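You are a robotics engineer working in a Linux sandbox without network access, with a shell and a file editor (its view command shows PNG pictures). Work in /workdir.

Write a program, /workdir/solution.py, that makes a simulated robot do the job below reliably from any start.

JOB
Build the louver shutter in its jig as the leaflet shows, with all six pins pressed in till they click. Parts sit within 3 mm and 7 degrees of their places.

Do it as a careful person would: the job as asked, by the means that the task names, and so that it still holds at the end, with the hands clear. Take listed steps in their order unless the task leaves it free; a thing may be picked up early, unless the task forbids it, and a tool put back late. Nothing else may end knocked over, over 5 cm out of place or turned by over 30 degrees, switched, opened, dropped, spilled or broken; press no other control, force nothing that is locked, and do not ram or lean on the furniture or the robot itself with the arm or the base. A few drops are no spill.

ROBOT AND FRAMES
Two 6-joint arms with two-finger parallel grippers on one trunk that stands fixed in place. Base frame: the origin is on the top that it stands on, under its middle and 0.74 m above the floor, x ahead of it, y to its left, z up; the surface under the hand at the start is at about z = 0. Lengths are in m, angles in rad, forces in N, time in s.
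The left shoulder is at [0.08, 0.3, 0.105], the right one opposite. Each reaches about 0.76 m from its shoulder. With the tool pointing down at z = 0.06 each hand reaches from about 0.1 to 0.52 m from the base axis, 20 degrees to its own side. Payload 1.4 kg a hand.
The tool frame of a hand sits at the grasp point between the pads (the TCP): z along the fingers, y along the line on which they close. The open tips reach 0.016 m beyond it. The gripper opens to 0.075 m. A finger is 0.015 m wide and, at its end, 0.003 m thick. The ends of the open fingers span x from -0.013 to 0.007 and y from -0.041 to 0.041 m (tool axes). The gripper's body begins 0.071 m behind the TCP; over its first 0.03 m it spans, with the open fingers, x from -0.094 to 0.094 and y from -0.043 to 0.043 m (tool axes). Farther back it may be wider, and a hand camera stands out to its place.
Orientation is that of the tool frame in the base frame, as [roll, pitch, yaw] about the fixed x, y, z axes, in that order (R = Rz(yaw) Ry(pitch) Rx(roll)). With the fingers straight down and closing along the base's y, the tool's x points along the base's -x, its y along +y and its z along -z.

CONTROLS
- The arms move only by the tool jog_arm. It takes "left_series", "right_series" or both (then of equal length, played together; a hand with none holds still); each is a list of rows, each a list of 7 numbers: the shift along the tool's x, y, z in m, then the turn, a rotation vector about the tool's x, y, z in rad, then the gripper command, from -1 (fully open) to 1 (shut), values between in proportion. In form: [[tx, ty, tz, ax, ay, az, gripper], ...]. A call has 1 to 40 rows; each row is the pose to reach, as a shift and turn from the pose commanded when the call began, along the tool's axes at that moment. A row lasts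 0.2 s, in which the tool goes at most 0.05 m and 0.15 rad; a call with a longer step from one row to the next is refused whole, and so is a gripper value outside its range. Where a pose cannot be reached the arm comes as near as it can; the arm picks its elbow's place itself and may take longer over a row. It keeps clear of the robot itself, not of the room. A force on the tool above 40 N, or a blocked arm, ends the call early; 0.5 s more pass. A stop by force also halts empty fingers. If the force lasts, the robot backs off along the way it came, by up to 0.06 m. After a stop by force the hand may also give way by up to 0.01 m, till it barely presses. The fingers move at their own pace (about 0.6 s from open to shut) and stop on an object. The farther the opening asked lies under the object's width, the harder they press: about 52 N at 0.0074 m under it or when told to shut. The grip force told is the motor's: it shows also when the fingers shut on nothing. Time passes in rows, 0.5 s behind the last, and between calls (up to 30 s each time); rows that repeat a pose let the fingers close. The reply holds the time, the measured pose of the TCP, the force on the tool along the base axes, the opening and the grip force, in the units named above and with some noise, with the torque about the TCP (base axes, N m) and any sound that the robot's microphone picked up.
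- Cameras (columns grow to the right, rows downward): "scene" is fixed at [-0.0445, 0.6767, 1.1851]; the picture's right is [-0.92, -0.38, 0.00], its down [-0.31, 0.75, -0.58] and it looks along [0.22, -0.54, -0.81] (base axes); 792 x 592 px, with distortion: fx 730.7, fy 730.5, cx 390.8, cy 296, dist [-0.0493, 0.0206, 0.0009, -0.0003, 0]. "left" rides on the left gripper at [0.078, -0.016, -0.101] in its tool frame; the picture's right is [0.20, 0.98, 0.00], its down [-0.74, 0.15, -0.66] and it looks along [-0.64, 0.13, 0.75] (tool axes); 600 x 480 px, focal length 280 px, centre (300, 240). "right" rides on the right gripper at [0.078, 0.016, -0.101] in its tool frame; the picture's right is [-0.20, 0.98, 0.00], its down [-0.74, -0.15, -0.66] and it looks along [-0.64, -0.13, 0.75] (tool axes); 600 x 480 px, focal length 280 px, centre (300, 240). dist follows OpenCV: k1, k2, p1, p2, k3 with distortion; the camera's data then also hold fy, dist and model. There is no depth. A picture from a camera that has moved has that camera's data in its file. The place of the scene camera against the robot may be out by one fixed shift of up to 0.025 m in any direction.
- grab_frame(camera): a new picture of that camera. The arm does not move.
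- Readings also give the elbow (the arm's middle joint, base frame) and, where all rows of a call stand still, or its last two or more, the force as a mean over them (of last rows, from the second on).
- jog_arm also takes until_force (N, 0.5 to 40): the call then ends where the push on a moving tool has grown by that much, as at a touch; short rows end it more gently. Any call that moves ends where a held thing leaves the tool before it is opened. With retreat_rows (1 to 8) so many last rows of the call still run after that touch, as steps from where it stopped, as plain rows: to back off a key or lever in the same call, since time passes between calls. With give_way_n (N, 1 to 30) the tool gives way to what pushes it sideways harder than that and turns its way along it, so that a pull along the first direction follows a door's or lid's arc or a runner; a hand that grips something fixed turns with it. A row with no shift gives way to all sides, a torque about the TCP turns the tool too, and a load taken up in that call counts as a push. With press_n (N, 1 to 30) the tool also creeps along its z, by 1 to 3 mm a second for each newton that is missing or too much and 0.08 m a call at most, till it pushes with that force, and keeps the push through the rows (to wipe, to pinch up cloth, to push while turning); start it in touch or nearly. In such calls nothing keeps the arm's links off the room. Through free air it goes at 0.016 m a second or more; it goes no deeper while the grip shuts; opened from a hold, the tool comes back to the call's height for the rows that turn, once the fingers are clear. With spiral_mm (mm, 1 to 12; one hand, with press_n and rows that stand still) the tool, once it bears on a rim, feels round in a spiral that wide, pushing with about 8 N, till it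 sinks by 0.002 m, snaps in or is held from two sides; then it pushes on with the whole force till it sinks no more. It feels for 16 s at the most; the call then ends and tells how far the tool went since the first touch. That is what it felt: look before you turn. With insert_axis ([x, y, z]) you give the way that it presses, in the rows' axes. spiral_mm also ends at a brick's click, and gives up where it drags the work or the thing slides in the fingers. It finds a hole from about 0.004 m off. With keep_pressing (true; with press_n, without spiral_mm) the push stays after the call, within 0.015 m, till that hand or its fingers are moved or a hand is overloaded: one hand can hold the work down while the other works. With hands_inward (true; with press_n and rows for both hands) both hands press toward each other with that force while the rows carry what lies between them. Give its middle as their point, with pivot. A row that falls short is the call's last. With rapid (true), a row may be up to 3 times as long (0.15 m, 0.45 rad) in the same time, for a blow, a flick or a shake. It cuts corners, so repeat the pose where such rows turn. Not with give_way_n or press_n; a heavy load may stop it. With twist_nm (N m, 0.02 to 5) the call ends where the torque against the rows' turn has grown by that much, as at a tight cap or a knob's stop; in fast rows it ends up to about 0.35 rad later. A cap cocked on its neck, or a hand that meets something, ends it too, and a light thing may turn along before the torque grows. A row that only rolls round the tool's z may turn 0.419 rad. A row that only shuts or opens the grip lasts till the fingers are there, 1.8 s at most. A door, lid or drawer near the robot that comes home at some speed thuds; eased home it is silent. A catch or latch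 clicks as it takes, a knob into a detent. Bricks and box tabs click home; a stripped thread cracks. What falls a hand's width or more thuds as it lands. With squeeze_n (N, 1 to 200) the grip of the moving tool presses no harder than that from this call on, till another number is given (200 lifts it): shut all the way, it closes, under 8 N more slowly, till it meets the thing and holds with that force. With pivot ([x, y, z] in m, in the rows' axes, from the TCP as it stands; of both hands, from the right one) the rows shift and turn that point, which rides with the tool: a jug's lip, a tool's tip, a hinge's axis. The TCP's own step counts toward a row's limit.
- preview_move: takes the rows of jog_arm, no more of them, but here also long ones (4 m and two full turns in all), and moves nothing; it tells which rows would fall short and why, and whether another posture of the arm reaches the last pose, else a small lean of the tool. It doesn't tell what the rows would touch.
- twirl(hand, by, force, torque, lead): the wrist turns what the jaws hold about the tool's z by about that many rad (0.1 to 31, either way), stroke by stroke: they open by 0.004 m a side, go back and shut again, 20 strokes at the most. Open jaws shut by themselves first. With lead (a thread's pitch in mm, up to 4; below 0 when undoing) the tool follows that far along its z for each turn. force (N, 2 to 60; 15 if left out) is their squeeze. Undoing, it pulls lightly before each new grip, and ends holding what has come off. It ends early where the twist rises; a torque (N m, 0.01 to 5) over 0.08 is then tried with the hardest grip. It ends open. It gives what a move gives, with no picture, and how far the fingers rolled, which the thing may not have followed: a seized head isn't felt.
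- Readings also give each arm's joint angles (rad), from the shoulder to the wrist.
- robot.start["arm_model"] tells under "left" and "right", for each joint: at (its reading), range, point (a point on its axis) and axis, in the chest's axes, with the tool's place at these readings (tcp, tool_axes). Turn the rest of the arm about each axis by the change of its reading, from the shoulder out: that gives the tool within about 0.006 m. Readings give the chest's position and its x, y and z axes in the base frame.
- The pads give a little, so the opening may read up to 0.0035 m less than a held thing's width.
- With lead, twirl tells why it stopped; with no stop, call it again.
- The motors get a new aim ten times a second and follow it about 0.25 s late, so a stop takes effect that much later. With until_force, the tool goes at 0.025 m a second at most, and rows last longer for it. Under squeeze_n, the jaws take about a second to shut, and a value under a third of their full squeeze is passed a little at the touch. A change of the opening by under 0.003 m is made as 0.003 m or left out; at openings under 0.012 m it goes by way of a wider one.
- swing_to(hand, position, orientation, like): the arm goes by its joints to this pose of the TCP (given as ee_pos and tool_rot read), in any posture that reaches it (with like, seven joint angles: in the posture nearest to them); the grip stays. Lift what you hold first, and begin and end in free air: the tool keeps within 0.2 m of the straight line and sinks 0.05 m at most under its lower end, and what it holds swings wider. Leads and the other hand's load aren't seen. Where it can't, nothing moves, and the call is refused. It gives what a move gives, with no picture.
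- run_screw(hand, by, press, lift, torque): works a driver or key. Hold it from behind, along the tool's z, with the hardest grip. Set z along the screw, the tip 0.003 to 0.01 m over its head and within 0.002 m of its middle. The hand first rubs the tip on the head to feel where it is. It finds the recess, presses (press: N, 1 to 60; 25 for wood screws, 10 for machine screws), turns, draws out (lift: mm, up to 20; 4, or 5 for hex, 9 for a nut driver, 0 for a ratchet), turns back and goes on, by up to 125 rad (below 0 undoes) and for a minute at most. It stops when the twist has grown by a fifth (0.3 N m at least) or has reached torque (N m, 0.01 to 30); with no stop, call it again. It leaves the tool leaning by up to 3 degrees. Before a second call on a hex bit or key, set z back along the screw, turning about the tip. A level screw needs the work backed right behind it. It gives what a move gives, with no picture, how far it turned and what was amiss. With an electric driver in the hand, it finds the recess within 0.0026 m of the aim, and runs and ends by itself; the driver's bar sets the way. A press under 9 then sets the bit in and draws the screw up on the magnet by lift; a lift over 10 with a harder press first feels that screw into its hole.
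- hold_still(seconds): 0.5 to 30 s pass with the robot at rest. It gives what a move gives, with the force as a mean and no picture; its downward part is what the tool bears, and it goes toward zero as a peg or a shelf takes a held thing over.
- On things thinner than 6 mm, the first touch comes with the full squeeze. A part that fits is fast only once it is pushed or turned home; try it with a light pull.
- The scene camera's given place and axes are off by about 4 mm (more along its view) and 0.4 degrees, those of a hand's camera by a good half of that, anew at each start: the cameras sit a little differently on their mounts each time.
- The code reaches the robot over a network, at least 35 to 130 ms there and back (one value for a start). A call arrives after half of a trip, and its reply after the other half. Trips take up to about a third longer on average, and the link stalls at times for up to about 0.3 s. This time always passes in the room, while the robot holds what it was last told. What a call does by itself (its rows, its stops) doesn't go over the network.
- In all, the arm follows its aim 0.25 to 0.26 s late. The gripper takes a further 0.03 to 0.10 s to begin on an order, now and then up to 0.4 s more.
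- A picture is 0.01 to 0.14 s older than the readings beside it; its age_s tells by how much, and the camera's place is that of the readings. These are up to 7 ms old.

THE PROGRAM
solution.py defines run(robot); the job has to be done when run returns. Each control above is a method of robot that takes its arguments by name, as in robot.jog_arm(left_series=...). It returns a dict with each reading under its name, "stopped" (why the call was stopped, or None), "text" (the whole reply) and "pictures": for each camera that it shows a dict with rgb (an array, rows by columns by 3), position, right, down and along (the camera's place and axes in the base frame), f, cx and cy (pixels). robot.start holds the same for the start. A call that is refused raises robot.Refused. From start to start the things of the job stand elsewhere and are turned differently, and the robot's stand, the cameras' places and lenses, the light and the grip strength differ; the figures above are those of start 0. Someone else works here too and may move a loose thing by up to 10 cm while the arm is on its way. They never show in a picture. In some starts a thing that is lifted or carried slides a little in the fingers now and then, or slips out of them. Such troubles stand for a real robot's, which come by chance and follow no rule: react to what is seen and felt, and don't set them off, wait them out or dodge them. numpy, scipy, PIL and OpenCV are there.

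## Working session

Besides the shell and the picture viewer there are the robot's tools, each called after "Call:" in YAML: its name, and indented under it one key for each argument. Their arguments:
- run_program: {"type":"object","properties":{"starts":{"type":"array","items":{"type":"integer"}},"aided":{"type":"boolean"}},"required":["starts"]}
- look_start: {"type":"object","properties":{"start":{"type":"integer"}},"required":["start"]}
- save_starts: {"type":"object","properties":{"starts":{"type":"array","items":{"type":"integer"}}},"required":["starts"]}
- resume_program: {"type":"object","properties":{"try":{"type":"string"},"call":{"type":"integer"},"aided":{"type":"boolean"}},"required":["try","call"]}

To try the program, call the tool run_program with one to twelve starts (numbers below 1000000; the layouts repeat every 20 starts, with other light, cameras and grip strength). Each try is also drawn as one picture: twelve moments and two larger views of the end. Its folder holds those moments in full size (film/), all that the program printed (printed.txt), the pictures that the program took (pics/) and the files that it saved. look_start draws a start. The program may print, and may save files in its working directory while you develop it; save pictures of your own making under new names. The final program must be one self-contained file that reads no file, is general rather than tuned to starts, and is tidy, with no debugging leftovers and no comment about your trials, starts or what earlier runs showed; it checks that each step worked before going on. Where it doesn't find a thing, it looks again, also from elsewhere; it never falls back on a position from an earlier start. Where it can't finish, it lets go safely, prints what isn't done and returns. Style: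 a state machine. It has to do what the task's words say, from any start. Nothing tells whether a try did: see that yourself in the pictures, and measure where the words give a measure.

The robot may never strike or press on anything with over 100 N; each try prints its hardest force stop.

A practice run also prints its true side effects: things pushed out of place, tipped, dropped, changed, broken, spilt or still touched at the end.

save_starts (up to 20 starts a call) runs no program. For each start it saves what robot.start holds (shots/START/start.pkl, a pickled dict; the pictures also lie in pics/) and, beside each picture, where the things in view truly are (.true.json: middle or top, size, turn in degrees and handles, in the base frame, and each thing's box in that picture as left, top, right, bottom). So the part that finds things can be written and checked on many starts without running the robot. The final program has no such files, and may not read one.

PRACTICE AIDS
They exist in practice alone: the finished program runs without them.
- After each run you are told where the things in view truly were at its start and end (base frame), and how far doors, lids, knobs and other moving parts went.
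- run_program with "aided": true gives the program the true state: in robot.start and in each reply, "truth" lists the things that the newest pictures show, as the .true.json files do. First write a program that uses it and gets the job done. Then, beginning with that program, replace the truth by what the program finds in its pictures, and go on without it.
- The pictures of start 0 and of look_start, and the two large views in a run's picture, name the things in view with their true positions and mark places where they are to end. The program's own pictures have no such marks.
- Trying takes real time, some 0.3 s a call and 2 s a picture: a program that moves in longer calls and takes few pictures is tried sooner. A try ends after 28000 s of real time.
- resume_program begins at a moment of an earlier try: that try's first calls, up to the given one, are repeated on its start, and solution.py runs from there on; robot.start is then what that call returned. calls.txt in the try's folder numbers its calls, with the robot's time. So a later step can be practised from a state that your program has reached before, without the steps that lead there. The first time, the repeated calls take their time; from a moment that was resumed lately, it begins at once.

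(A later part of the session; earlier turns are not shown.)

Call:
run_program:
  starts: [21,24,30,38,27]

```text
start 21: the program ran to its end; ended at 861 s after 308 calls; force stops 0; side effects: none; picture: runs/025_start21/film.png
truly, at the start (base frame, m): louver slat middle [0.284, 0.295, 0.028], turned -90.0 degrees; louver slat middle [0.284, 0.335, 0.028], turned -90.0 degrees; louver slat middle [0.284, 0.375, 0.028], turned -90.0 degrees; louver slat middle [0.284, 0.415, 0.028], turned -90.0 degrees; louver slat middle [0.284, 0.455, 0.028], turned -90.0 degrees; louver slat middle [0.284, -0.205, 0.028], turned -90.0 degrees; louver slat middle [0.284, -0.245, 0.028], turned -90.0 degrees; louver slat middle [0.284, -0.285, 0.028], turned -90.0 degrees; louver slat middle [0.284, -0.325, 0.028], turned -90.0 degrees; louver slat middle [0.284, -0.365, 0.028], turned -90.0 degrees; middle rail middle [0.446, 0.365, 0.035], turned 0.0 degrees; cover strip middle [0.431, 0.045, 0.028], turned -90.0 degrees; cover strip middle [0.495, 0.045, 0.028], turned -90.0 degrees; strip pin middle [0.319, -0.436, 0.007], turned -118.0 degrees; strip pin middle [0.497, -0.185, 0.02], turned 172.0 degrees; strip pin middle [0.516, -0.378, 0.02], turned -124.0 degrees
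truly, at the end (base frame, m): louver slat middle [0.284, 0.295, 0.028], turned -90.0 degrees; louver slat middle [0.284, 0.335, 0.028], turned -90.0 degrees; louver slat middle [0.284, 0.375, 0.028], turned -90.0 degrees; louver slat middle [0.284, 0.415, 0.028], turned -90.0 degrees; louver slat middle [0.284, 0.455, 0.028], turned -90.0 degrees; louver slat middle [0.284, -0.205, 0.028], turned -90.0 degrees; louver slat middle [0.284, -0.245, 0.028], turned -90.0 degrees; louver slat middle [0.284, -0.285, 0.028], turned -90.0 degrees; louver slat middle [0.284, -0.325, 0.028], turned -90.0 degrees; louver slat middle [0.284, -0.365, 0.028], turned -90.0 degrees; middle rail middle [0.446, 0.365, 0.035], turned 0.0 degrees; cover strip middle [0.201, 0.044, 0.045], turned -90.0 degrees; cover strip middle [0.368, 0.044, 0.045], turned -90.0 degrees; strip pin middle [0.369, 0.215, 0.046], turned -116.0 degrees; strip pin middle [0.201, 0.215, 0.046], turned 102.0 degrees; strip pin middle [0.368, 0.045, 0.047], turned 164.0 degrees
trouble: the arm was stopped
trouble: a pin is not where it was
the shutter is built

start 24: the program ran to its end; ended at 1011 s after 373 calls; force stops 0; side effects: none; picture: runs/025_start24/film.png
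truly, at the start (base frame, m): louver slat middle [0.284, 0.295, 0.028], turned -90.0 degrees; louver slat middle [0.284, 0.335, 0.028], turned -90.0 degrees; louver slat middle [0.284, 0.375, 0.028], turned -90.0 degrees; louver slat middle [0.284, 0.415, 0.028], turned -90.0 degrees; louver slat middle [0.284, 0.455, 0.028], turned -90.0 degrees; louver slat middle [0.284, -0.205, 0.028], turned -90.0 degrees; louver slat middle [0.284, -0.245, 0.028], turned -90.0 degrees; louver slat middle [0.284, -0.285, 0.028], turned -90.0 degrees; louver slat middle [0.284, -0.325, 0.028], turned -90.0 degrees; louver slat middle [0.284, -0.365, 0.028], turned -90.0 degrees; middle rail middle [0.446, 0.365, 0.035], turned 0.0 degrees; cover strip middle [0.431, 0.045, 0.028], turned -90.0 degrees; cover strip middle [0.495, 0.045, 0.028], turned -90.0 degrees; strip pin middle [0.228, -0.395, 0.02], turned 99.0 degrees; strip pin middle [0.448, -0.188, 0.019], turned 79.0 degrees; strip pin middle [0.519, -0.401, 0.02], turned 89.0 degrees
truly, at the end (base frame, m): louver slat middle [0.284, 0.295, 0.028], turned -90.0 degrees; louver slat middle [0.284, 0.335, 0.028], turned -90.0 degrees; louver slat middle [0.284, 0.375, 0.028], turned -90.0 degrees; louver slat middle [0.284, 0.415, 0.028], turned -90.0 degrees; louver slat middle [0.284, 0.455, 0.028], turned -90.0 degrees; louver slat middle [0.284, -0.205, 0.028], turned -90.0 degrees; louver slat middle [0.284, -0.245, 0.028], turned -90.0 degrees; louver slat middle [0.284, -0.285, 0.028], turned -90.0 degrees; louver slat middle [0.284, -0.325, 0.028], turned -90.0 degrees; louver slat middle [0.284, -0.365, 0.028], turned -90.0 degrees; middle rail middle [0.446, 0.365, 0.035], turned 0.0 degrees; cover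 strip middle [0.2, 0.044, 0.045], turned -90.0 degrees; cover strip middle [0.369, 0.044, 0.045], turned -90.0 degrees; strip pin middle [0.2, 0.045, 0.047], turned 15.0 degrees; strip pin middle [0.2, -0.125, 0.046], turned 97.0 degrees; strip pin middle [0.2, 0.215, 0.046], turned 169.0 degrees
trouble: the fingers do not have the pin as planned
trouble: the pin lies otherwise than planned for
trouble: the pin lies otherwise than planned for
trouble: the pin lies otherwise than planned for
trouble: the pin lies otherwise than planned for
trouble: the fingers do not have the pin as planned
trouble: the fingers do not have the pin as planned
the shutter is built

start 30: the program ran to its end; ended at 864 s after 309 calls; force stops 0; side effects: none; picture: runs/025_start30/film.png
truly, at the start (base frame, m): louver slat middle [0.284, 0.295, 0.028], turned -90.0 degrees; louver slat middle [0.284, 0.335, 0.028], turned -90.0 degrees; louver slat middle [0.284, 0.375, 0.028], turned -90.0 degrees; louver slat middle [0.284, 0.415, 0.028], turned -90.0 degrees; louver slat middle [0.284, 0.455, 0.028], turned -90.0 degrees; louver slat middle [0.284, -0.205, 0.028], turned -90.0 degrees; louver slat middle [0.284, -0.245, 0.028], turned -90.0 degrees; louver slat middle [0.284, -0.285, 0.028], turned -90.0 degrees; louver slat middle [0.284, -0.325, 0.028], turned -90.0 degrees; louver slat middle [0.284, -0.365, 0.028], turned -90.0 degrees; middle rail middle [0.446, 0.365, 0.035], turned 0.0 degrees; cover strip middle [0.431, 0.045, 0.028], turned -90.0 degrees; cover strip middle [0.495, 0.045, 0.028], turned -90.0 degrees; strip pin middle [0.395, -0.369, 0.02], turned -166.0 degrees; strip pin middle [0.285, -0.411, 0.007], turned 111.0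 degrees; strip pin middle [0.207, -0.172, 0.02], turned -118.0 degrees
truly, at the end (base frame, m): louver slat middle [0.284, 0.295, 0.028], turned -90.0 degrees; louver slat middle [0.284, 0.335, 0.028], turned -90.0 degrees; louver slat middle [0.284, 0.375, 0.028], turned -90.0 degrees; louver slat middle [0.284, 0.415, 0.028], turned -90.0 degrees; louver slat middle [0.284, 0.455, 0.028], turned -90.0 degrees; louver slat middle [0.284, -0.205, 0.028], turned -90.0 degrees; louver slat middle [0.284, -0.245, 0.028], turned -90.0 degrees; louver slat middle [0.284, -0.285, 0.028], turned -90.0 degrees; louver slat middle [0.284, -0.325, 0.028], turned -90.0 degrees; louver slat middle [0.284, -0.365, 0.028], turned -90.0 degrees; middle rail middle [0.446, 0.365, 0.035], turned 0.0 degrees; cover strip middle [0.199, 0.044, 0.045], turned -90.0 degrees; cover strip middle [0.368, 0.044, 0.045], turned -90.0 degrees; strip pin middle [0.368, 0.044, 0.046], turned -57.0 degrees; strip pin middle [0.368, -0.125, 0.047], turned 49.0 degrees; strip pin middle [0.2, -0.126, 0.046], turned -57.0 degrees
trouble: the fingers do not have the pin as planned
trouble: the fingers do not have the pin as planned
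the shutter is built

start 38: the program ran to its end; ended at 888 s after 337 calls; force stops 0; side effects: none; picture: runs/025_start38/film.png
truly, at the start (base frame, m): louver slat middle [0.284, 0.295, 0.028], turned -90.0 degrees; louver slat middle [0.284, 0.335, 0.028], turned -90.0 degrees; louver slat middle [0.284, 0.375, 0.028], turned -90.0 degrees; louver slat middle [0.284, 0.415, 0.028], turned -90.0 degrees; louver slat middle [0.284, 0.455, 0.028], turned -90.0 degrees; louver slat middle [0.284, -0.205, 0.028], turned -90.0 degrees; louver slat middle [0.284, -0.245, 0.028], turned -90.0 degrees; louver slat middle [0.284, -0.285, 0.028], turned -90.0 degrees; louver slat middle [0.284, -0.325, 0.028], turned -90.0 degrees; louver slat middle [0.284, -0.365, 0.028], turned -90.0 degrees; middle rail middle [0.446, 0.365, 0.035], turned 0.0 degrees; cover strip middle [0.431, 0.045, 0.028], turned -90.0 degrees; cover strip middle [0.495, 0.045, 0.028], turned -90.0 degrees; strip pin middle [0.518, -0.296, 0.02], turned -74.0 degrees; strip pin middle [0.541, -0.244, 0.013], turned -124.0 degrees; strip pin middle [0.527, -0.402, 0.02], turned -40.0 degrees
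truly, at the end (base frame, m): louver slat middle [0.284, 0.295, 0.028], turned -90.0 degrees; louver slat middle [0.284, 0.335, 0.028], turned -90.0 degrees; louver slat middle [0.284, 0.375, 0.028], turned -90.0 degrees; louver slat middle [0.284, 0.415, 0.028], turned -90.0 degrees; louver slat middle [0.284, 0.455, 0.028], turned -90.0 degrees; louver slat middle [0.284, -0.205, 0.028], turned -90.0 degrees; louver slat middle [0.284, -0.245, 0.028], turned -90.0 degrees; louver slat middle [0.284, -0.285, 0.028], turned -90.0 degrees; louver slat middle [0.284, -0.325, 0.028], turned -90.0 degrees; louver slat middle [0.284, -0.365, 0.028], turned -90.0 degrees; middle rail middle [0.446, 0.365, 0.035], turned 0.0 degrees; cover strip middle [0.201, 0.045, 0.045], turned -90.0 degrees; cover strip middle [0.369, 0.046, 0.045], turned -90.0 degrees; strip pin middle [0.2, 0.045, 0.046], turned -57.0 degrees; strip pin middle [0.2, 0.215, 0.046], turned 70.0 degrees; strip pin middle [0.368, 0.215, 0.046], turned -32.0 degrees
trouble: a strip is not where it was
the shutter is built

start 27: the program ran to its end; ended at 823 s after 316 calls; force stops 0; side effects: none; picture: runs/025_start27/film.png
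truly, at the start (base frame, m): louver slat middle [0.284, 0.245, 0.028], turned -90.0 degrees; louver slat middle [0.284, 0.285, 0.028], turned -90.0 degrees; louver slat middle [0.284, 0.325, 0.028], turned -90.0 degrees; louver slat middle [0.284, 0.365, 0.028], turned -90.0 degrees; louver slat middle [0.284, 0.405, 0.028], turned -90.0 degrees; louver slat middle [0.284, -0.255, 0.028], turned -90.0 degrees; louver slat middle [0.284, -0.295, 0.028], turned -90.0 degrees; louver slat middle [0.284, -0.335, 0.028], turned -90.0 degrees; louver slat middle [0.284, -0.375, 0.028], turned -90.0 degrees; louver slat middle [0.284, -0.415, 0.028], turned -90.0 degrees; middle rail middle [0.446, 0.315, 0.035], turned 0.0 degrees; cover strip middle [0.431, -0.005, 0.028], turned -90.0 degrees; cover strip middle [0.495, -0.005, 0.028], turned -90.0 degrees; strip pin middle [0.395, -0.242, 0.02], turned -91.0 degrees; strip pin middle [0.538, -0.323, 0.008], turned -118.0 degrees; strip pin middle [0.45, -0.447, 0.02], turned 16.0 degrees
truly, at the end (base frame, m): louver slat middle [0.284, 0.245, 0.028], turned -90.0 degrees; louver slat middle [0.284, 0.285, 0.028], turned -90.0 degrees; louver slat middle [0.284, 0.325, 0.028], turned -90.0 degrees; louver slat middle [0.284, 0.365, 0.028], turned -90.0 degrees; louver slat middle [0.284, 0.405, 0.028], turned -90.0 degrees; louver slat middle [0.284, -0.255, 0.028], turned -90.0 degrees; louver slat middle [0.284, -0.295, 0.028], turned -90.0 degrees; louver slat middle [0.284, -0.335, 0.028], turned -90.0 degrees; louver slat middle [0.284, -0.375, 0.028], turned -90.0 degrees; louver slat middle [0.284, -0.415, 0.028], turned -90.0 degrees; middle rail middle [0.446, 0.315, 0.035], turned 0.0 degrees;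 cover strip middle [0.2, -0.004, 0.045], turned -90.0 degrees; cover strip middle [0.368, -0.006, 0.045], turned -90.0 degrees; strip pin middle [0.2, -0.175, 0.046], turned 19.0 degrees; strip pin middle [0.368, -0.005, 0.046], turned -131.0 degrees; strip pin middle [0.368, -0.175, 0.046], turned -163.0 degrees
trouble: the picture does not show both the frame and the strip in the hand
the shutter is built
```

```bash
cd /workdir; ls; ls runs | tail -12; wc -l src/*.py; cat tmp/lg.sh
```

```text
build.sh
dev
pics
runs
shots
solution.py
src
start0
tmp
023_start26
023_start27
023_start28
023_start30
023_start33
023_start34
023_start38
025_start21
025_start24
025_start27
025_start30
025_start38
   173 src/a_geometry.py
   167 src/b_model.py
   499 src/c_vision.py
   161 src/d_chain.py
   277 src/e_arm.py
   293 src/f_plan.py
   327 src/g_skills.py
   282 src/h_machine.py
  2179 total
#!/bin/bash
# lg.sh run from to : log lines between calls
awk -v a=$2 -v b=$3 '$1>=a && $1<=b' /workdir/runs/$1/log.txt | grep -v "${4:-orient ok\|CHOOSE}" | cut -c1-170
```

```bash
cd /workdir; cat src/h_machine.py
```

```text
# ---------------------------------------------------------------- the state machine

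class Job:
    """One seat to fill."""

    def __init__(self, kind, seat, name):
        self.kind, self.seat, self.name = kind, seat, name
        self.part, self.done = None, False
        self.presses = self.attempts = 0


class Builder:
    """Each state is a method that does one step and returns the next state.

    find_jig > calibrate > choose > [search, make_room] > fetch > route > [hand_over] > fit > check > judge > [press] > choose ... > finish
    Any trouble leads to recover, and too much of it to give_up."""

    TOUR = ((0.3, 0.0, 0.0, 0.05, 0.0), (0.24, 0.45, 0.7, 0.0, 0.0), (0.36, 0.7, -0.5, 0.3, 0.0),
            (0.42, 0.85, 0.0, 0.75, 0.0), (0.34, 0.3, 0.2, 0.2, 0.6), (0.28, 0.1, -0.3, 0.1, -0.45))
    GROUND = np.array(list(product(np.arange(-0.2, 0.3, 0.02), np.arange(-0.58, 0.59, 0.02))))
    MOST_STEPS, MOST_SETBACKS, MOST_LOOKS = 400, 10, 14

    def __init__(self, robot):
        self.robot, self.scene = robot, kit()
        self.frame = self.scene[1]
        self.arms = [Arm(robot, side, self.scene) for side in ("left", "right")]
        self.jobs = [Job("rail", RAIL_SEAT, "middle rail")]
        for kind, seats in (("slat", SLAT_SEATS), ("strip", STRIP_SEATS), ("pin", PIN_SEATS)):
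            self.jobs += [Job(kind, seat, f"{kind} {k + 1}") for k, seat in enumerate(seats)]
        self.job = self.plan = self.trouble = self.worker = None
        self.lost, self.views = [], []
        self.faults = Trouble, ValueError, cv2.error, robot.Refused
        self.setbacks = self.looks = 0
        self.hopes = {kind: np.full(len(self.GROUND), 0.003) for kind in KINDS}     # where a search is worth while
        self.hopes["pin"][(self.GROUND[:, 0] > -0.15) & (np.abs(self.GROUND[:, 1] + 0.365) < 0.18)] = 1
        self.patience = {"rail": 0, "slat": 0, "strip": 0, "pin": 8}                # looks to spend while there are other parts

    @property
    def seat(self):
        return self.frame.pose @ self.job.seat

    @property
    def holder(self):
        return next((arm for arm in self.arms if arm.held is not None), None)

    def other(self, arm):
        return self.arms[1 - self.arms.index(arm)]

    def loose(self):
        return [body for body in self.scene if body.kind == self.job.kind and not body.fitted]

    def lose(self, part):
        self.scene.remove(part)
        self.lost.append(part)
        part.fitted = part.aloft = False
        distance = np.linalg.norm(self.GROUND - part.pose[:2, 3], axis=1)
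        self.hopes[part.kind] += 3 * np.exp(-(distance / (0.09 + 0.3 * part.shape.boxes[0, 1, 0])) ** 2)
        self.patience[part.kind] = max(self.patience[part.kind], 4)

    def survey(self, targets, weights):
        """Takes the better placed camera to where it sees most of the targets."""
        arm, tool = vantage(self.arms, targets, weights, 0.27)
        self.other(arm).park()
        arm.asked = FULL_OPENING
        arm.travel(tool)
        return arm

    def count_pins(self, view):
        """Judges anew which pins lie where a view reaches. One is doubted where none was to be had before."""
        self.views = self.views[-9:] + [view]
        shown = [pin for pin in self.loose() if view.shows(view.project(head_of(pin)), 15) and np.linalg.norm(head_of(pin) - view.eye) < 0.3]
        self.scene[:] = [body for body in self.scene if body not in shown]
        around = obstacles(self.arms[0], None)
        for pin in find_pins(self.views, [head_of(pin) for pin in shown] + round_spots(view, around), around):
            pin.doubt += 0.5 * sum(np.linalg.norm(gap(pin.pose, old.pose)[:3]) < 12 * MM for old in self.lost)
            self.scene.append(pin)

    def run(self, state):
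        for _ in range(self.MOST_STEPS):
            try:
                state = state()
            except self.faults as trouble:
                self.trouble, state = trouble, self.recover
            if state is None:
                break
        self.finish()

    def find_jig(self):
        """Each arm finds the jig in its first picture, or else from other places above the table."""
        for arm, outward in zip(self.arms, (1, -1)):
            places = [(0.3, 0.3, 0.15), (0.27, 0.17, 0.17), (0.36, 0.24, 0.2)]
            while not arm.find_jig(arm.picture()):
                if not places:
                    raise Trouble("the jig is not to be seen")
                arm.jog([pose(np.multiply(places.pop(0), (1, outward, 1)), DOWN)])
        return self.calibrate

    def calibrate(self):
        """Each arm looks at the jig from a few postures, well above it, and learns its own errors."""
        for arm, inward in zip(self.arms, (-1, 1)):
            sightings = 0
            for radius, bearing, roll, pitch, lean in self.TOUR:
                R = turn(inward * bearing * Z)
                T = pose(arm.chain.points[0] * (1, 1, 0) + radius * R[:, 0] + 0.14 * Z,
                         R @ turn(inward * lean * X) @ upright(inward * roll, pitch))
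                arm.travel(arm.model.base @ T)
                sightings += arm.look().oriented
            arm.park()
            if sightings < 4:
                raise Trouble("the jig is not where it seemed to be")
        return self.choose

    def choose(self):
        job = next((job for job in self.jobs if not job.done), None)
        if job is None:
            return None
        if job is not self.job:
            self.job, self.setbacks, self.looks = job, 0, 0
        parts = self.loose()
        known = sum(body.kind == job.kind and (body.fitted or body.doubt < 0.8) for body in self.scene)
        if not parts or self.patience[job.kind] > 0 and known < sum(other.kind == job.kind for other in self.jobs):
            return self.search
        self.plan = plan_pick(self.arms, parts, self.seat)
        return self.make_room if self.plan is None else self.fetch

    def make_room(self):
        """The fingers may come closer to the neighbours; where that isn't enough, a pin is rolled away from them."""
        for part in self.loose():
            part.leeway += 1 * MM
        part = min(self.loose(), key=lambda part: part.doubt)
        if part.leeway > 3.5 * MM:
            self.lose(part)
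            raise Trouble(f"no hand gets at a {part.kind}")
        if part.kind == "pin" and part.leeway > 1.5 * MM and part.pose[2, 2] > -0.9:
            arm, tool = plan_touch(self.arms, part, head_of(part) + 7.5 * MM * Z)
            self.other(arm).park()
            roll_aside(arm, part, tool)
        return self.choose

    def search(self):
        """One look at the likeliest place that has not been looked at."""
        kind, hopes = self.job.kind, self.hopes[self.job.kind]
        self.looks += 1
        self.patience[kind] -= 1
        if self.looks > self.MOST_LOOKS and not self.loose():
            self.trouble = f"no {kind} is to be found"
            return self.give_up
        around = obstacles(self.arms[0], None)
        ground = np.c_[self.GROUND, support(self.GROUND, around) + 2 * MM]
        view = self.survey(ground, hopes).look()
        hopes[in_sight(view, ground, around, 0.28) > 0] *= 0.25
        if kind == "pin":
            self.count_pins(view)
            return self.choose
        part = next(part for part in self.lost if part.kind == kind)
        if not find_plank([view], part, around):
            return self.choose
        part.rest, points = part.pose, apply(part.pose, part.shape.filling)
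        if not find_plank([self.survey(points, np.ones(len(points))).look(), view], part, around):
            return self.choose
        self.lost.remove(part)
        self.scene.insert(2, part)
        part.rest, part.strayed, part.leeway = part.pose, True, 0
        return self.judge if part is self.job.part else self.choose

    def fetch(self):
        part, arm, grip = self.plan
        self.job.part, self.job.attempts = None, 0
        self.other(arm).park()
        pick_up(arm, part, grip)
        return self.route

    def route(self):
        """Decides whether the hand that holds the part can fit it, has to hand it over, or had better take it anew."""
        arm = self.holder
        self.other(arm).park()
        self.job.attempts += 1
        if self.job.attempts > 5:
            return self.put_down
        in_hand = berth(arm, arm.held, self.seat, arm.in_hand, arm.grip.width)[1]
        if in_hand is not None and arm.grip.final:
            arm.hold(arm.held, in_hand)
            return self.fit
        self.plan = plan_pass(arm, self.other(arm), self.seat)
        return self.put_down if self.plan is None else self.hand_over

    def hand_over(self):
        hand_over(self.holder, self.other(self.holder), *self.plan)
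        return self.route

    def put_down(self):
        put_down(self.holder)
        raise Trouble("the part has to be taken anew")

    def fit(self):
        self.worker = self.holder
        self.job.part, self.job.presses, self.worker.heard = self.worker.held, 0, ""
        Fitting(self.worker, self.frame, self.job.seat, self.job.part).fit()
        return self.check

    def check(self):
        """A pin is home once it has clicked; anything else is looked at, if need be from several sides."""
        arm, part, seat = self.worker, self.job.part, self.seat
        part.pose = part.rest = seat
        if part.kind == "pin" and "snap" in arm.heard:
            self.job.done = True
            return self.choose
        if part.kind == "slat":
            overhead = (pose(seat[:3, 3] + (-0.015, -back, 0.075), turn(lean * DEG * X) @ DOWN) for lean, back in ((15, 0.02), (35, 0.04)))
            arm.travel(next(filter(arm.reaches, overhead), arm.tool))
        near = spread((0.7, 1, 0.7), (1.5, 0.3, 0.3), seat[:3, :3])
        wide = spread(*(((6, 2, 4), (2, 1, 1)) if part.kind == "strip" else ((2, 2, 10), (3, 4, 2))), seat[:3, :3])
        for again in (False, True, True):
            if again:
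                points = apply(seat, part.shape.filling)
                arm = self.survey(points, np.ones(len(points)))
            if refine(arm, look_at_frame(arm, self.frame), part, [near, wide], least=0.68):
                return self.judge
        raise Missing(part)

    def judge(self):
        job = self.job
        beside, proud = misfit(job.part, self.seat)
        job.part.fitted = beside < 3 * MM
        if job.part.fitted and proud < 2.5 * MM and (job.kind != "pin" or job.presses > 1):
            job.done = True
            return self.choose
        if job.part.fitted and job.presses < 3:
            return self.press
        job.part.fitted = False
        self.scene.insert(2, self.scene.pop(self.scene.index(job.part)))
        raise Trouble(f"the {job.name} is not in its seat")

    def press(self):
        part = self.job.part
        self.job.presses += 1
        self.worker, tool = plan_touch(self.arms, part, apply(self.seat, part.shape.boxes[:, 1, 2].max() * Z))
        self.worker.in_hand, self.worker.heard = inverse(tool) @ self.seat, ""
        self.other(self.worker).park()
        Fitting(self.worker, self.frame, self.job.seat, part).press(max(misfit(part, self.seat)[1] / MM, 2))
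        return self.check

    def recover(self):
        """Gets the hands clear, notes what has gone missing, and takes the job up where it stands."""
        print("trouble:", self.trouble)
        self.setbacks += 1
        if isinstance(self.trouble, Missing):
            self.lose(self.trouble.part)
        if self.setbacks > self.MOST_SETBACKS:
            return self.give_up
        if self.job is None:
            return self.find_jig
        for arm in self.arms:
            arm.jog([arm.aim] * 2)
            if arm.tool[2, 3] < 0.075:
                arm.rise(0.02)
        if self.holder is not None:
            return self.route
        return self.check if self.job.part is not None and self.job.part.fitted and not self.job.done else self.choose

    def give_up(self):
        print("giving up:", self.trouble)
        return None

    def finish(self):
        """Lays down what is still held, takes the hands clear and tells what is not done."""
        for arm in self.arms if self.job is not None else ():
            for step in [put_down] * 2 + [Arm.park] * 2:
                try:
                    if step is Arm.park or arm.held is not None:
                        step(arm)
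                except self.faults as trouble:
                    print("trouble:", trouble)
        undone = [job.name for job in self.jobs if not job.done]
        print("not done: " + ", ".join(undone) if undone else "the shutter is built")


def run(robot):
    builder = Builder(robot)
    builder.run(builder.find_jig)
```

```bash
cd /workdir; cat src/g_skills.py
```

```text
# ---------------------------------------------------------------- skills

def plausible(match, body, others, least):
    """Whether a picture bears a match out, and it does not just repeat another part of the same kind."""
    middle, alike = apply(match.motion, body.pose[None, :3, 3]), [other for other in others if other.kind == body.kind]
    return match.count >= 15 and match.share >= least and clearance(middle, alike, table=False)[0] > 1 * MM


def refine(arm, view, body, covariances, pivot=None, least=0.6):
    """Moves a body to where the view shows it and tells whether it did; a wider search has to fit clearly better."""
    others = [other for other in arm.scene if other is not body]
    if body is arm.held and body.shape.hulls:
        view = copy(view)
        view.hidden = np.zeros_like(view.hidden)
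    else:
        others.remove(arm.hand)
    best = Match()
    for covariance in covariances:
        match = locate_body(view, body, others, covariance, pivot)
        if plausible(match, body, others, least) and match.merit > best.merit + 12:
            best = match
        least = max(least, 0.7)
    body.pose = best.motion @ body.pose
    if body is arm.held:
        arm.hold(body, inverse(arm.tool) @ body.pose)
    return best.count > 0


def check_held(arm, view):
    """Measures how the held part lies in the fingers, also if it has slid there."""
    axes, pivot = arm.tool[:3, :3], (arm.held.pose if arm.held.kind == "pin" else arm.tool)[:3, 3]
    sizes = np.array([arm.play * np.array([2, 1.3, 1.5]), (9, 4, 6), (14, 8, 18)])
    if arm.held.kind == "slat" and arm.grip.spot == "sides":
        sizes[:2, 1] = np.minimum(sizes[:2, 1], 0.8)        # seen edge-on, it hardly shows how deep it is held
    near, far, very_far = (spread((along, 0.3, deep), (0.3, tilt, 0.3), axes) for along, deep, tilt in sizes)
    found = refine(arm, view, arm.held, [near, far], pivot, 0.55) or refine(arm, view, arm.held, [very_far], pivot, 0.7)
    arm.play = 0.5 if found else arm.play
    return found


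def look_at_frame(arm, frame):
    """A picture by which the frame, with all that is fitted in it, is brought up to date."""
    view, before = arm.look(frame), frame.pose
    if view.oriented and refine(arm, view, frame, [FRAME_PLAY]):
        for body in arm.scene:
            if body.fitted:
                body.pose = frame.pose @ inverse(before) @ body.pose
    return view


def find_plank(views, part, around):
    """Looks for a plank where it last lay and wherever the first of the views has something unaccounted for."""
    best = -np.inf, part.rest
    for guess in [part.rest] + plank_guesses(views[0], part.shape, around):
        ray = np.r_[unit(guess[:3, 3] - views[0].eye), 0, 0, 0] * 3 * MM
        part.pose, covariance = guess, spread((7, 3, 3), (10, 3, 3), guess[:3, :3]) + np.outer(ray, ray)
        matches = {}
        for view in views + views[::-1]:
            match = matches[view] = locate_body(view, part, around, covariance)
            covariance = np.linalg.inv(np.linalg.inv(covariance) + 0.3 * match.information) + spread(0.8, 0.4)
            found = plausible(match, part, around, 0.72) and match.count >= 40
            part.pose = match.motion @ part.pose
        merit = sum(max(match.merit, -30) for match in matches.values())
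        if found and merit > best[0]:
            best = merit, part.pose
    part.pose = best[1]
    return best[0] > -np.inf


def find_pins(views, heads, around):
    """The pins that the views show near the given spots; each explains its part of the pictures, the clearest first."""
    pins = []
    for (score, found), head in sorted(((fit_pin(views, head, around), head) for head in heads), key=lambda fit: -fit[0][0]):
        if score > 0.3 and any(np.linalg.norm(head - head_of(pin)) < 0.05 for pin in pins):
            score, found = fit_pin(views, head, around + pins)
        if score > 0.3:
            pin = Body("pin", PIN, found)
            pin.doubt, pin.views = 3 * max(0.65 - score, 0), views
            tilt = 2 if found[2, 2] > -0.3 else 7
            match = locate_body(views[-1], pin, around + pins, spread((0.8, 0.8, 0.5), (tilt, tilt, 5)), head)
            if match.share > 0.65 and match.count > 25:
                pin.pose = match.motion @ found
            pins.append(pin)
    return pins


def misfit(part, seat):
    """How far, at its worst, a part is beside its seat and how far it stands proud of it."""
    local, points = inverse(seat) @ part.pose, part.shape.filling
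    if part.kind == "pin":
        points = points * Z
    else:
        local = max(local @ HALF_TURNS, key=np.trace)
    moves = apply(local, points) - points
    return np.abs(moves[:, :2]).max(), moves[:, 2].max()


def squared(in_hand, grip, kind):
    """A part's pose in the hand once the pads have squared it and brought it to the middle."""
    R, middle = in_hand[:3, :3], in_hand[:3, 3]
    if kind == "pin":
        return pose(middle * (1, 0, 1), turn(np.cross(R[:, 2], unit(R[:, 2] * (1, 0, 1)))) @ R)
    face = R @ grip.pose[:3, 1]
    return pose(middle * (1, 0, 1), turn(np.cross(face, Y)) @ R)


def close_on(arm, part, grip):
    """Shuts the fingers and makes sure by their opening that they hold the part."""
    arm.open_to(0)
    excess = arm.opening - grip.width + 1 * MM
    rolled = part.kind == "rail" and part.strayed and abs(abs(excess) - 2 * MM) < 0.8 * MM
    if rolled:
        part.pose = part.pose @ pose(rotation=turn(90 * DEG * X))
    if rolled or abs(excess) > 2.5 * MM:
        arm.let_go(grip.opening)
        raise Trouble(f"the fingers do not have the {part.kind} as planned")
    arm.hold(part, squared(inverse(arm.tool) @ part.pose, grip, part.kind))
    arm.play = 1.3


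def sight(arm, part, loose):
    """Looks for a resting part where it is taken to lie, and a little way round."""
    def doubt(size):
        askew = spread(2, (5, 2, 1), part.pose[:3, :3]) if part.strayed else 0
        return spread((1.5 * size, 1.5 * size, 0.3 + 0.2 * size), 0.01) + spread(0.01, size * np.array([0.6, 0.3, 0.6]), part.pose[:3, :3]) + askew

    view = arm.look()
    if part.kind == "pin":
        around, head = obstacles(arm, part), head_of(part)
        heads = [head] + [spot for spot in round_spots(view, around) if np.linalg.norm(spot - head) < 0.025 * loose]
        found = find_pins(part.views + [view], heads, around)
        if not found:
            raise Missing(part)
        part.pose, part.views = found[0].pose, found[0].views[-4:]
    elif not (refine(arm, view, part, [doubt(loose), doubt(3.5)], least=0.65) or refine(arm, view, part, [doubt(7)], least=0.75)):
        raise Missing(part)
    part.rest = part.pose


def pick_up(arm, part, grip):
    def confirm(loose, least_room):
        planned = part.pose
        sight(arm, part, loose)
        change = gap(planned, part.pose)
        if np.linalg.norm(change[:3]) + 0.05 * np.linalg.norm(change[3:]) > 12 * MM or pick_room(arm, part, grip) < least_room:
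            raise Trouble(f"the {part.kind} lies otherwise than planned for")

    arm.asked, arm.grip = grip.opening, grip
    arm.failures.append(grip.on(part.pose))
    arm.travel(grip.on(part.pose, 0.03))
    confirm(1.3, 0.5 * MM)
    with arm.backing_off(0.035):
        if part.kind != "rail" and grip.opening - grip.width < 16 * MM:
            arm.settle(grip.on(part.pose, 0.013))
            confirm(0.6, -0.5 * MM)
        arm.creep(grip.on(part.pose), step=0.003)
        close_on(arm, part, grip)
    arm.failures.pop()
    arm.withdraw(0.04)
    check_held(arm, arm.look())


def roll_aside(arm, pin, tool):
    """Rolls a pin under the shut fingertips, away from what it lies against."""
    aside, axis = unit(np.cross(Z, pin.pose[:3, 2])), apply(pin.pose, np.outer((-14, -7, 0, 7), Z) * MM)
    aside = max((aside, -aside), key=lambda way: clearance(axis + 4 * MM * way, obstacles(arm, pin)).sum())
    arm.asked = 0
    arm.travel(shifted(tool, 0.025 * Z))
    arm.look()
    arm.settle(shifted(tool, 4 * MM * Z))
    arm.creep(shifted(tool, -2.5 * MM * Z), shifted(tool, 14 * MM * aside - 2.5 * MM * Z), step=0.001, strained=True)
    arm.rise(0.04)
    arm.open_to(0.04)
    pin.pose, pin.views = shifted(pin.pose, 6 * MM * aside), []
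    sight(arm, pin, 2)


def put_down(arm):
    part, tool = arm.held, resting_place(arm)
    arm.travel(shifted(tool, 0.035 * Z))
    arm.look()
    arm.creep(tool, step=0.003)
    arm.let_go(arm.grip.opening)
    part.rest = part.pose
    arm.rise(0.04)


def hand_over(giver, taker, grip, place):
    part = giver.held
    giver.travel(place @ inverse(giver.in_hand))
    check_held(giver, giver.look())
    taker.asked, taker.grip = grip.opening, grip
    taker.travel(grip.on(part.pose, 0.045))

    def spot(view, *sizes):
        ray = unit(part.pose[:3, 3] - view.eye)
        axes = np.linalg.svd(ray[None])[2].T
        return refine(taker, view, part, [spread((min(size, 1.5) if part.kind == "pin" else size, size, size), size / 2.5, axes) for size in sizes])

    with taker.backing_off(0.04):
        seen = spot(taker.look(), 2, 6)
        taker.settle(grip.on(part.pose, 0.016))
        if not spot(taker.snap(), 1.5, 4) and not seen:
            raise Trouble(f"the {taker.side} camera does not show the {part.kind} in the other hand")
        taker.creep(grip.on(part.pose), step=0.003)
        close_on(taker, part, grip)
    giver.let_go(giver.grip.opening)
    giver.withdraw(0.045)
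    taker.jog([taker.aim])


class Fitting:
    """Brings a part to its seat in the frame; offsets are in mm along the seat's axes."""

    def __init__(self, arm, frame, seat, part):
        self.arm, self.frame, self.seat, self.part = arm, frame, seat, part

    @property
    def far(self):
        """Which end of a plank points away from the camera."""
        return -np.sign(self.arm.in_hand[0, 0])

    def goal(self, x, y, z, tilt=0.0):
        return self.frame.pose @ self.seat @ place(x, y, z, turn(-tilt * DEG * Y)) @ inverse(self.arm.in_hand)

    def offset(self, along=0):
        return apply(inverse(self.frame.pose @ self.seat) @ self.arm.tool @ self.arm.in_hand, along * MM * X) / MM

    def height(self, along=0):
        return self.offset(along)[2]

    def check(self):
        view = look_at_frame(self.arm, self.frame)
        if not view.oriented or not (check_held(self.arm, view) or self.part.kind == "pin"):
            raise Trouble(f"the picture does not show both the frame and the {self.part.kind} in the hand")
        return view

    def approach(self, x, y, near, tilt=0.0):
        self.check()
        self.arm.settle(self.goal(x, y, near, tilt))
        return self.check()

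    def push(self, *offsets, step=0.0015, highest=np.inf):
        self.arm.play = 1.3
        free = self.arm.creep(*(self.goal(*offset) for offset in offsets), step=step, strained=True)
        if not free or self.height() > highest:
            raise Trouble(f"the {self.part.kind} does not go in")

    def fit(self):
        """Fits the held part and lets it go, or else draws it out again."""
        hover = KINDS[self.part.kind].hover / MM
        self.arm.travel(self.goal(0, 0, hover))
        try:
            opening = getattr(self, self.part.kind)()
        except Trouble:
            self.arm.slide(self.arm.tool @ pose((hover - self.height()) * MM * self.arm.in_hand[:3, 2]), step=0.004)
            raise
        self.arm.let_go(opening)
        self.part.fitted = True
        self.arm.withdraw(0.035)

    def rail(self):
        """The near end goes into its pocket first and is drawn against its back; then the far end comes down."""
        far = self.far
        self.approach(3 * far, 0, 36, 4 * far)
        self.push((3 * far, 0, 34, 4 * far), (3 * far, 0, 25, 4 * far), (-4 * far, 0, 25, 4 * far), step=0.001)
        self.push((-3 * far, 0, 18), step=0.001, highest=22)
        self.push((0, 0, 14), (0, 0, -2), step=0.002, highest=3.5)
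        return 0.04

    def slat(self):
        """Like the rail. Where the hand has no room to follow, it is let go in its grooves and slides home."""
        short = shortfall(self.arm, self.part, self.frame.pose @ self.seat, self.arm.in_hand, self.arm.grip.width)
        if short is None:
            raise Trouble("the hand has no room at this slat's grooves")
        far, short = self.far, short / MM
        self.approach(1.5 * far, -1, 50, 5 * far)
        for start, depth in ((48, 33), (35, 27)):
            self.push((1.5 * far, -1, start, 5 * far), (1.5 * far, -0.8, depth, 5 * far), (-8 * far, -1, depth, 5 * far))
            if self.offset()[0] * far > -6.3:
                break                                       # the groove's back holds it
        self.push((-7 * far, -1, depth - 10), step=0.001)
        self.check()
        if max(self.height(-76), self.height(76)) > 29.5:
            raise Trouble("the slat does not enter its grooves")
        if short < 20:
            self.push((0, 0, 20), (0, 0, short), step=0.002, highest=short + 6)
        return 0.012

    def strip(self):
        """It comes down a little outside and slides in against the frame's end rails."""
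        out = np.sign(self.seat[:3, 3] @ self.seat[:3, 1])
        self.approach(0, 3 * out, 9)
        self.push((0, 3 * out, 1), (0, -1.5 * out, 0.5), (0, -1.5 * out, -1), step=0.001)
        return 0.04

    def pin(self):
        """Its point goes into the strip's hole first and draws that over the frame's."""
        view, seat = self.approach(0, 0, 20), self.frame.pose @ self.seat
        strip = min((body for body in self.arm.scene if body.kind == "strip"), key=lambda body: np.linalg.norm(gap(seat, body.pose)[:3]))
        refine(self.arm, view, strip, [spread((across, along, 0.2), (0.1, 0.1, 0.3 * across)) for across, along in ((0.7, 0.7), (2, 5))])
        holes = apply(inverse(seat) @ strip.pose, np.outer((-170, 0, 170), X) * MM)[:, :2] / MM
        x, y = min(holes, key=np.linalg.norm)
        self.push((x, y, 18), (x, y, 10.5), (0, 0, 10), (0, 0, 6.5), highest=10)
        self.click()
        return 0.022

    def click(self):
        """Pushes harder step by step till the pin clicks, and eases off again."""
        for depth in range(1, -15, -3):
            if not self.arm.creep(self.goal(0, 0, depth), step=0.0015, strained=True) or "snap" in self.arm.heard or self.arm.force > 33:
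                break
        self.arm.slide(self.goal(0, 0, self.height() + 1))

    def press(self, proud):
        """Pushes a part that stands proud home with the shut fingertips."""
        self.arm.asked = 0
        self.arm.travel(self.goal(0, 0, proud + 25))
        look_at_frame(self.arm, self.frame)
        self.arm.settle(self.goal(0, 0, proud + 4))
        if self.part.kind == "pin":
            self.click()
        else:
            self.arm.creep(self.goal(0, 0, -2), step=0.0015, strained=True)
        self.arm.slide(self.goal(0, 0, proud + 25))
```

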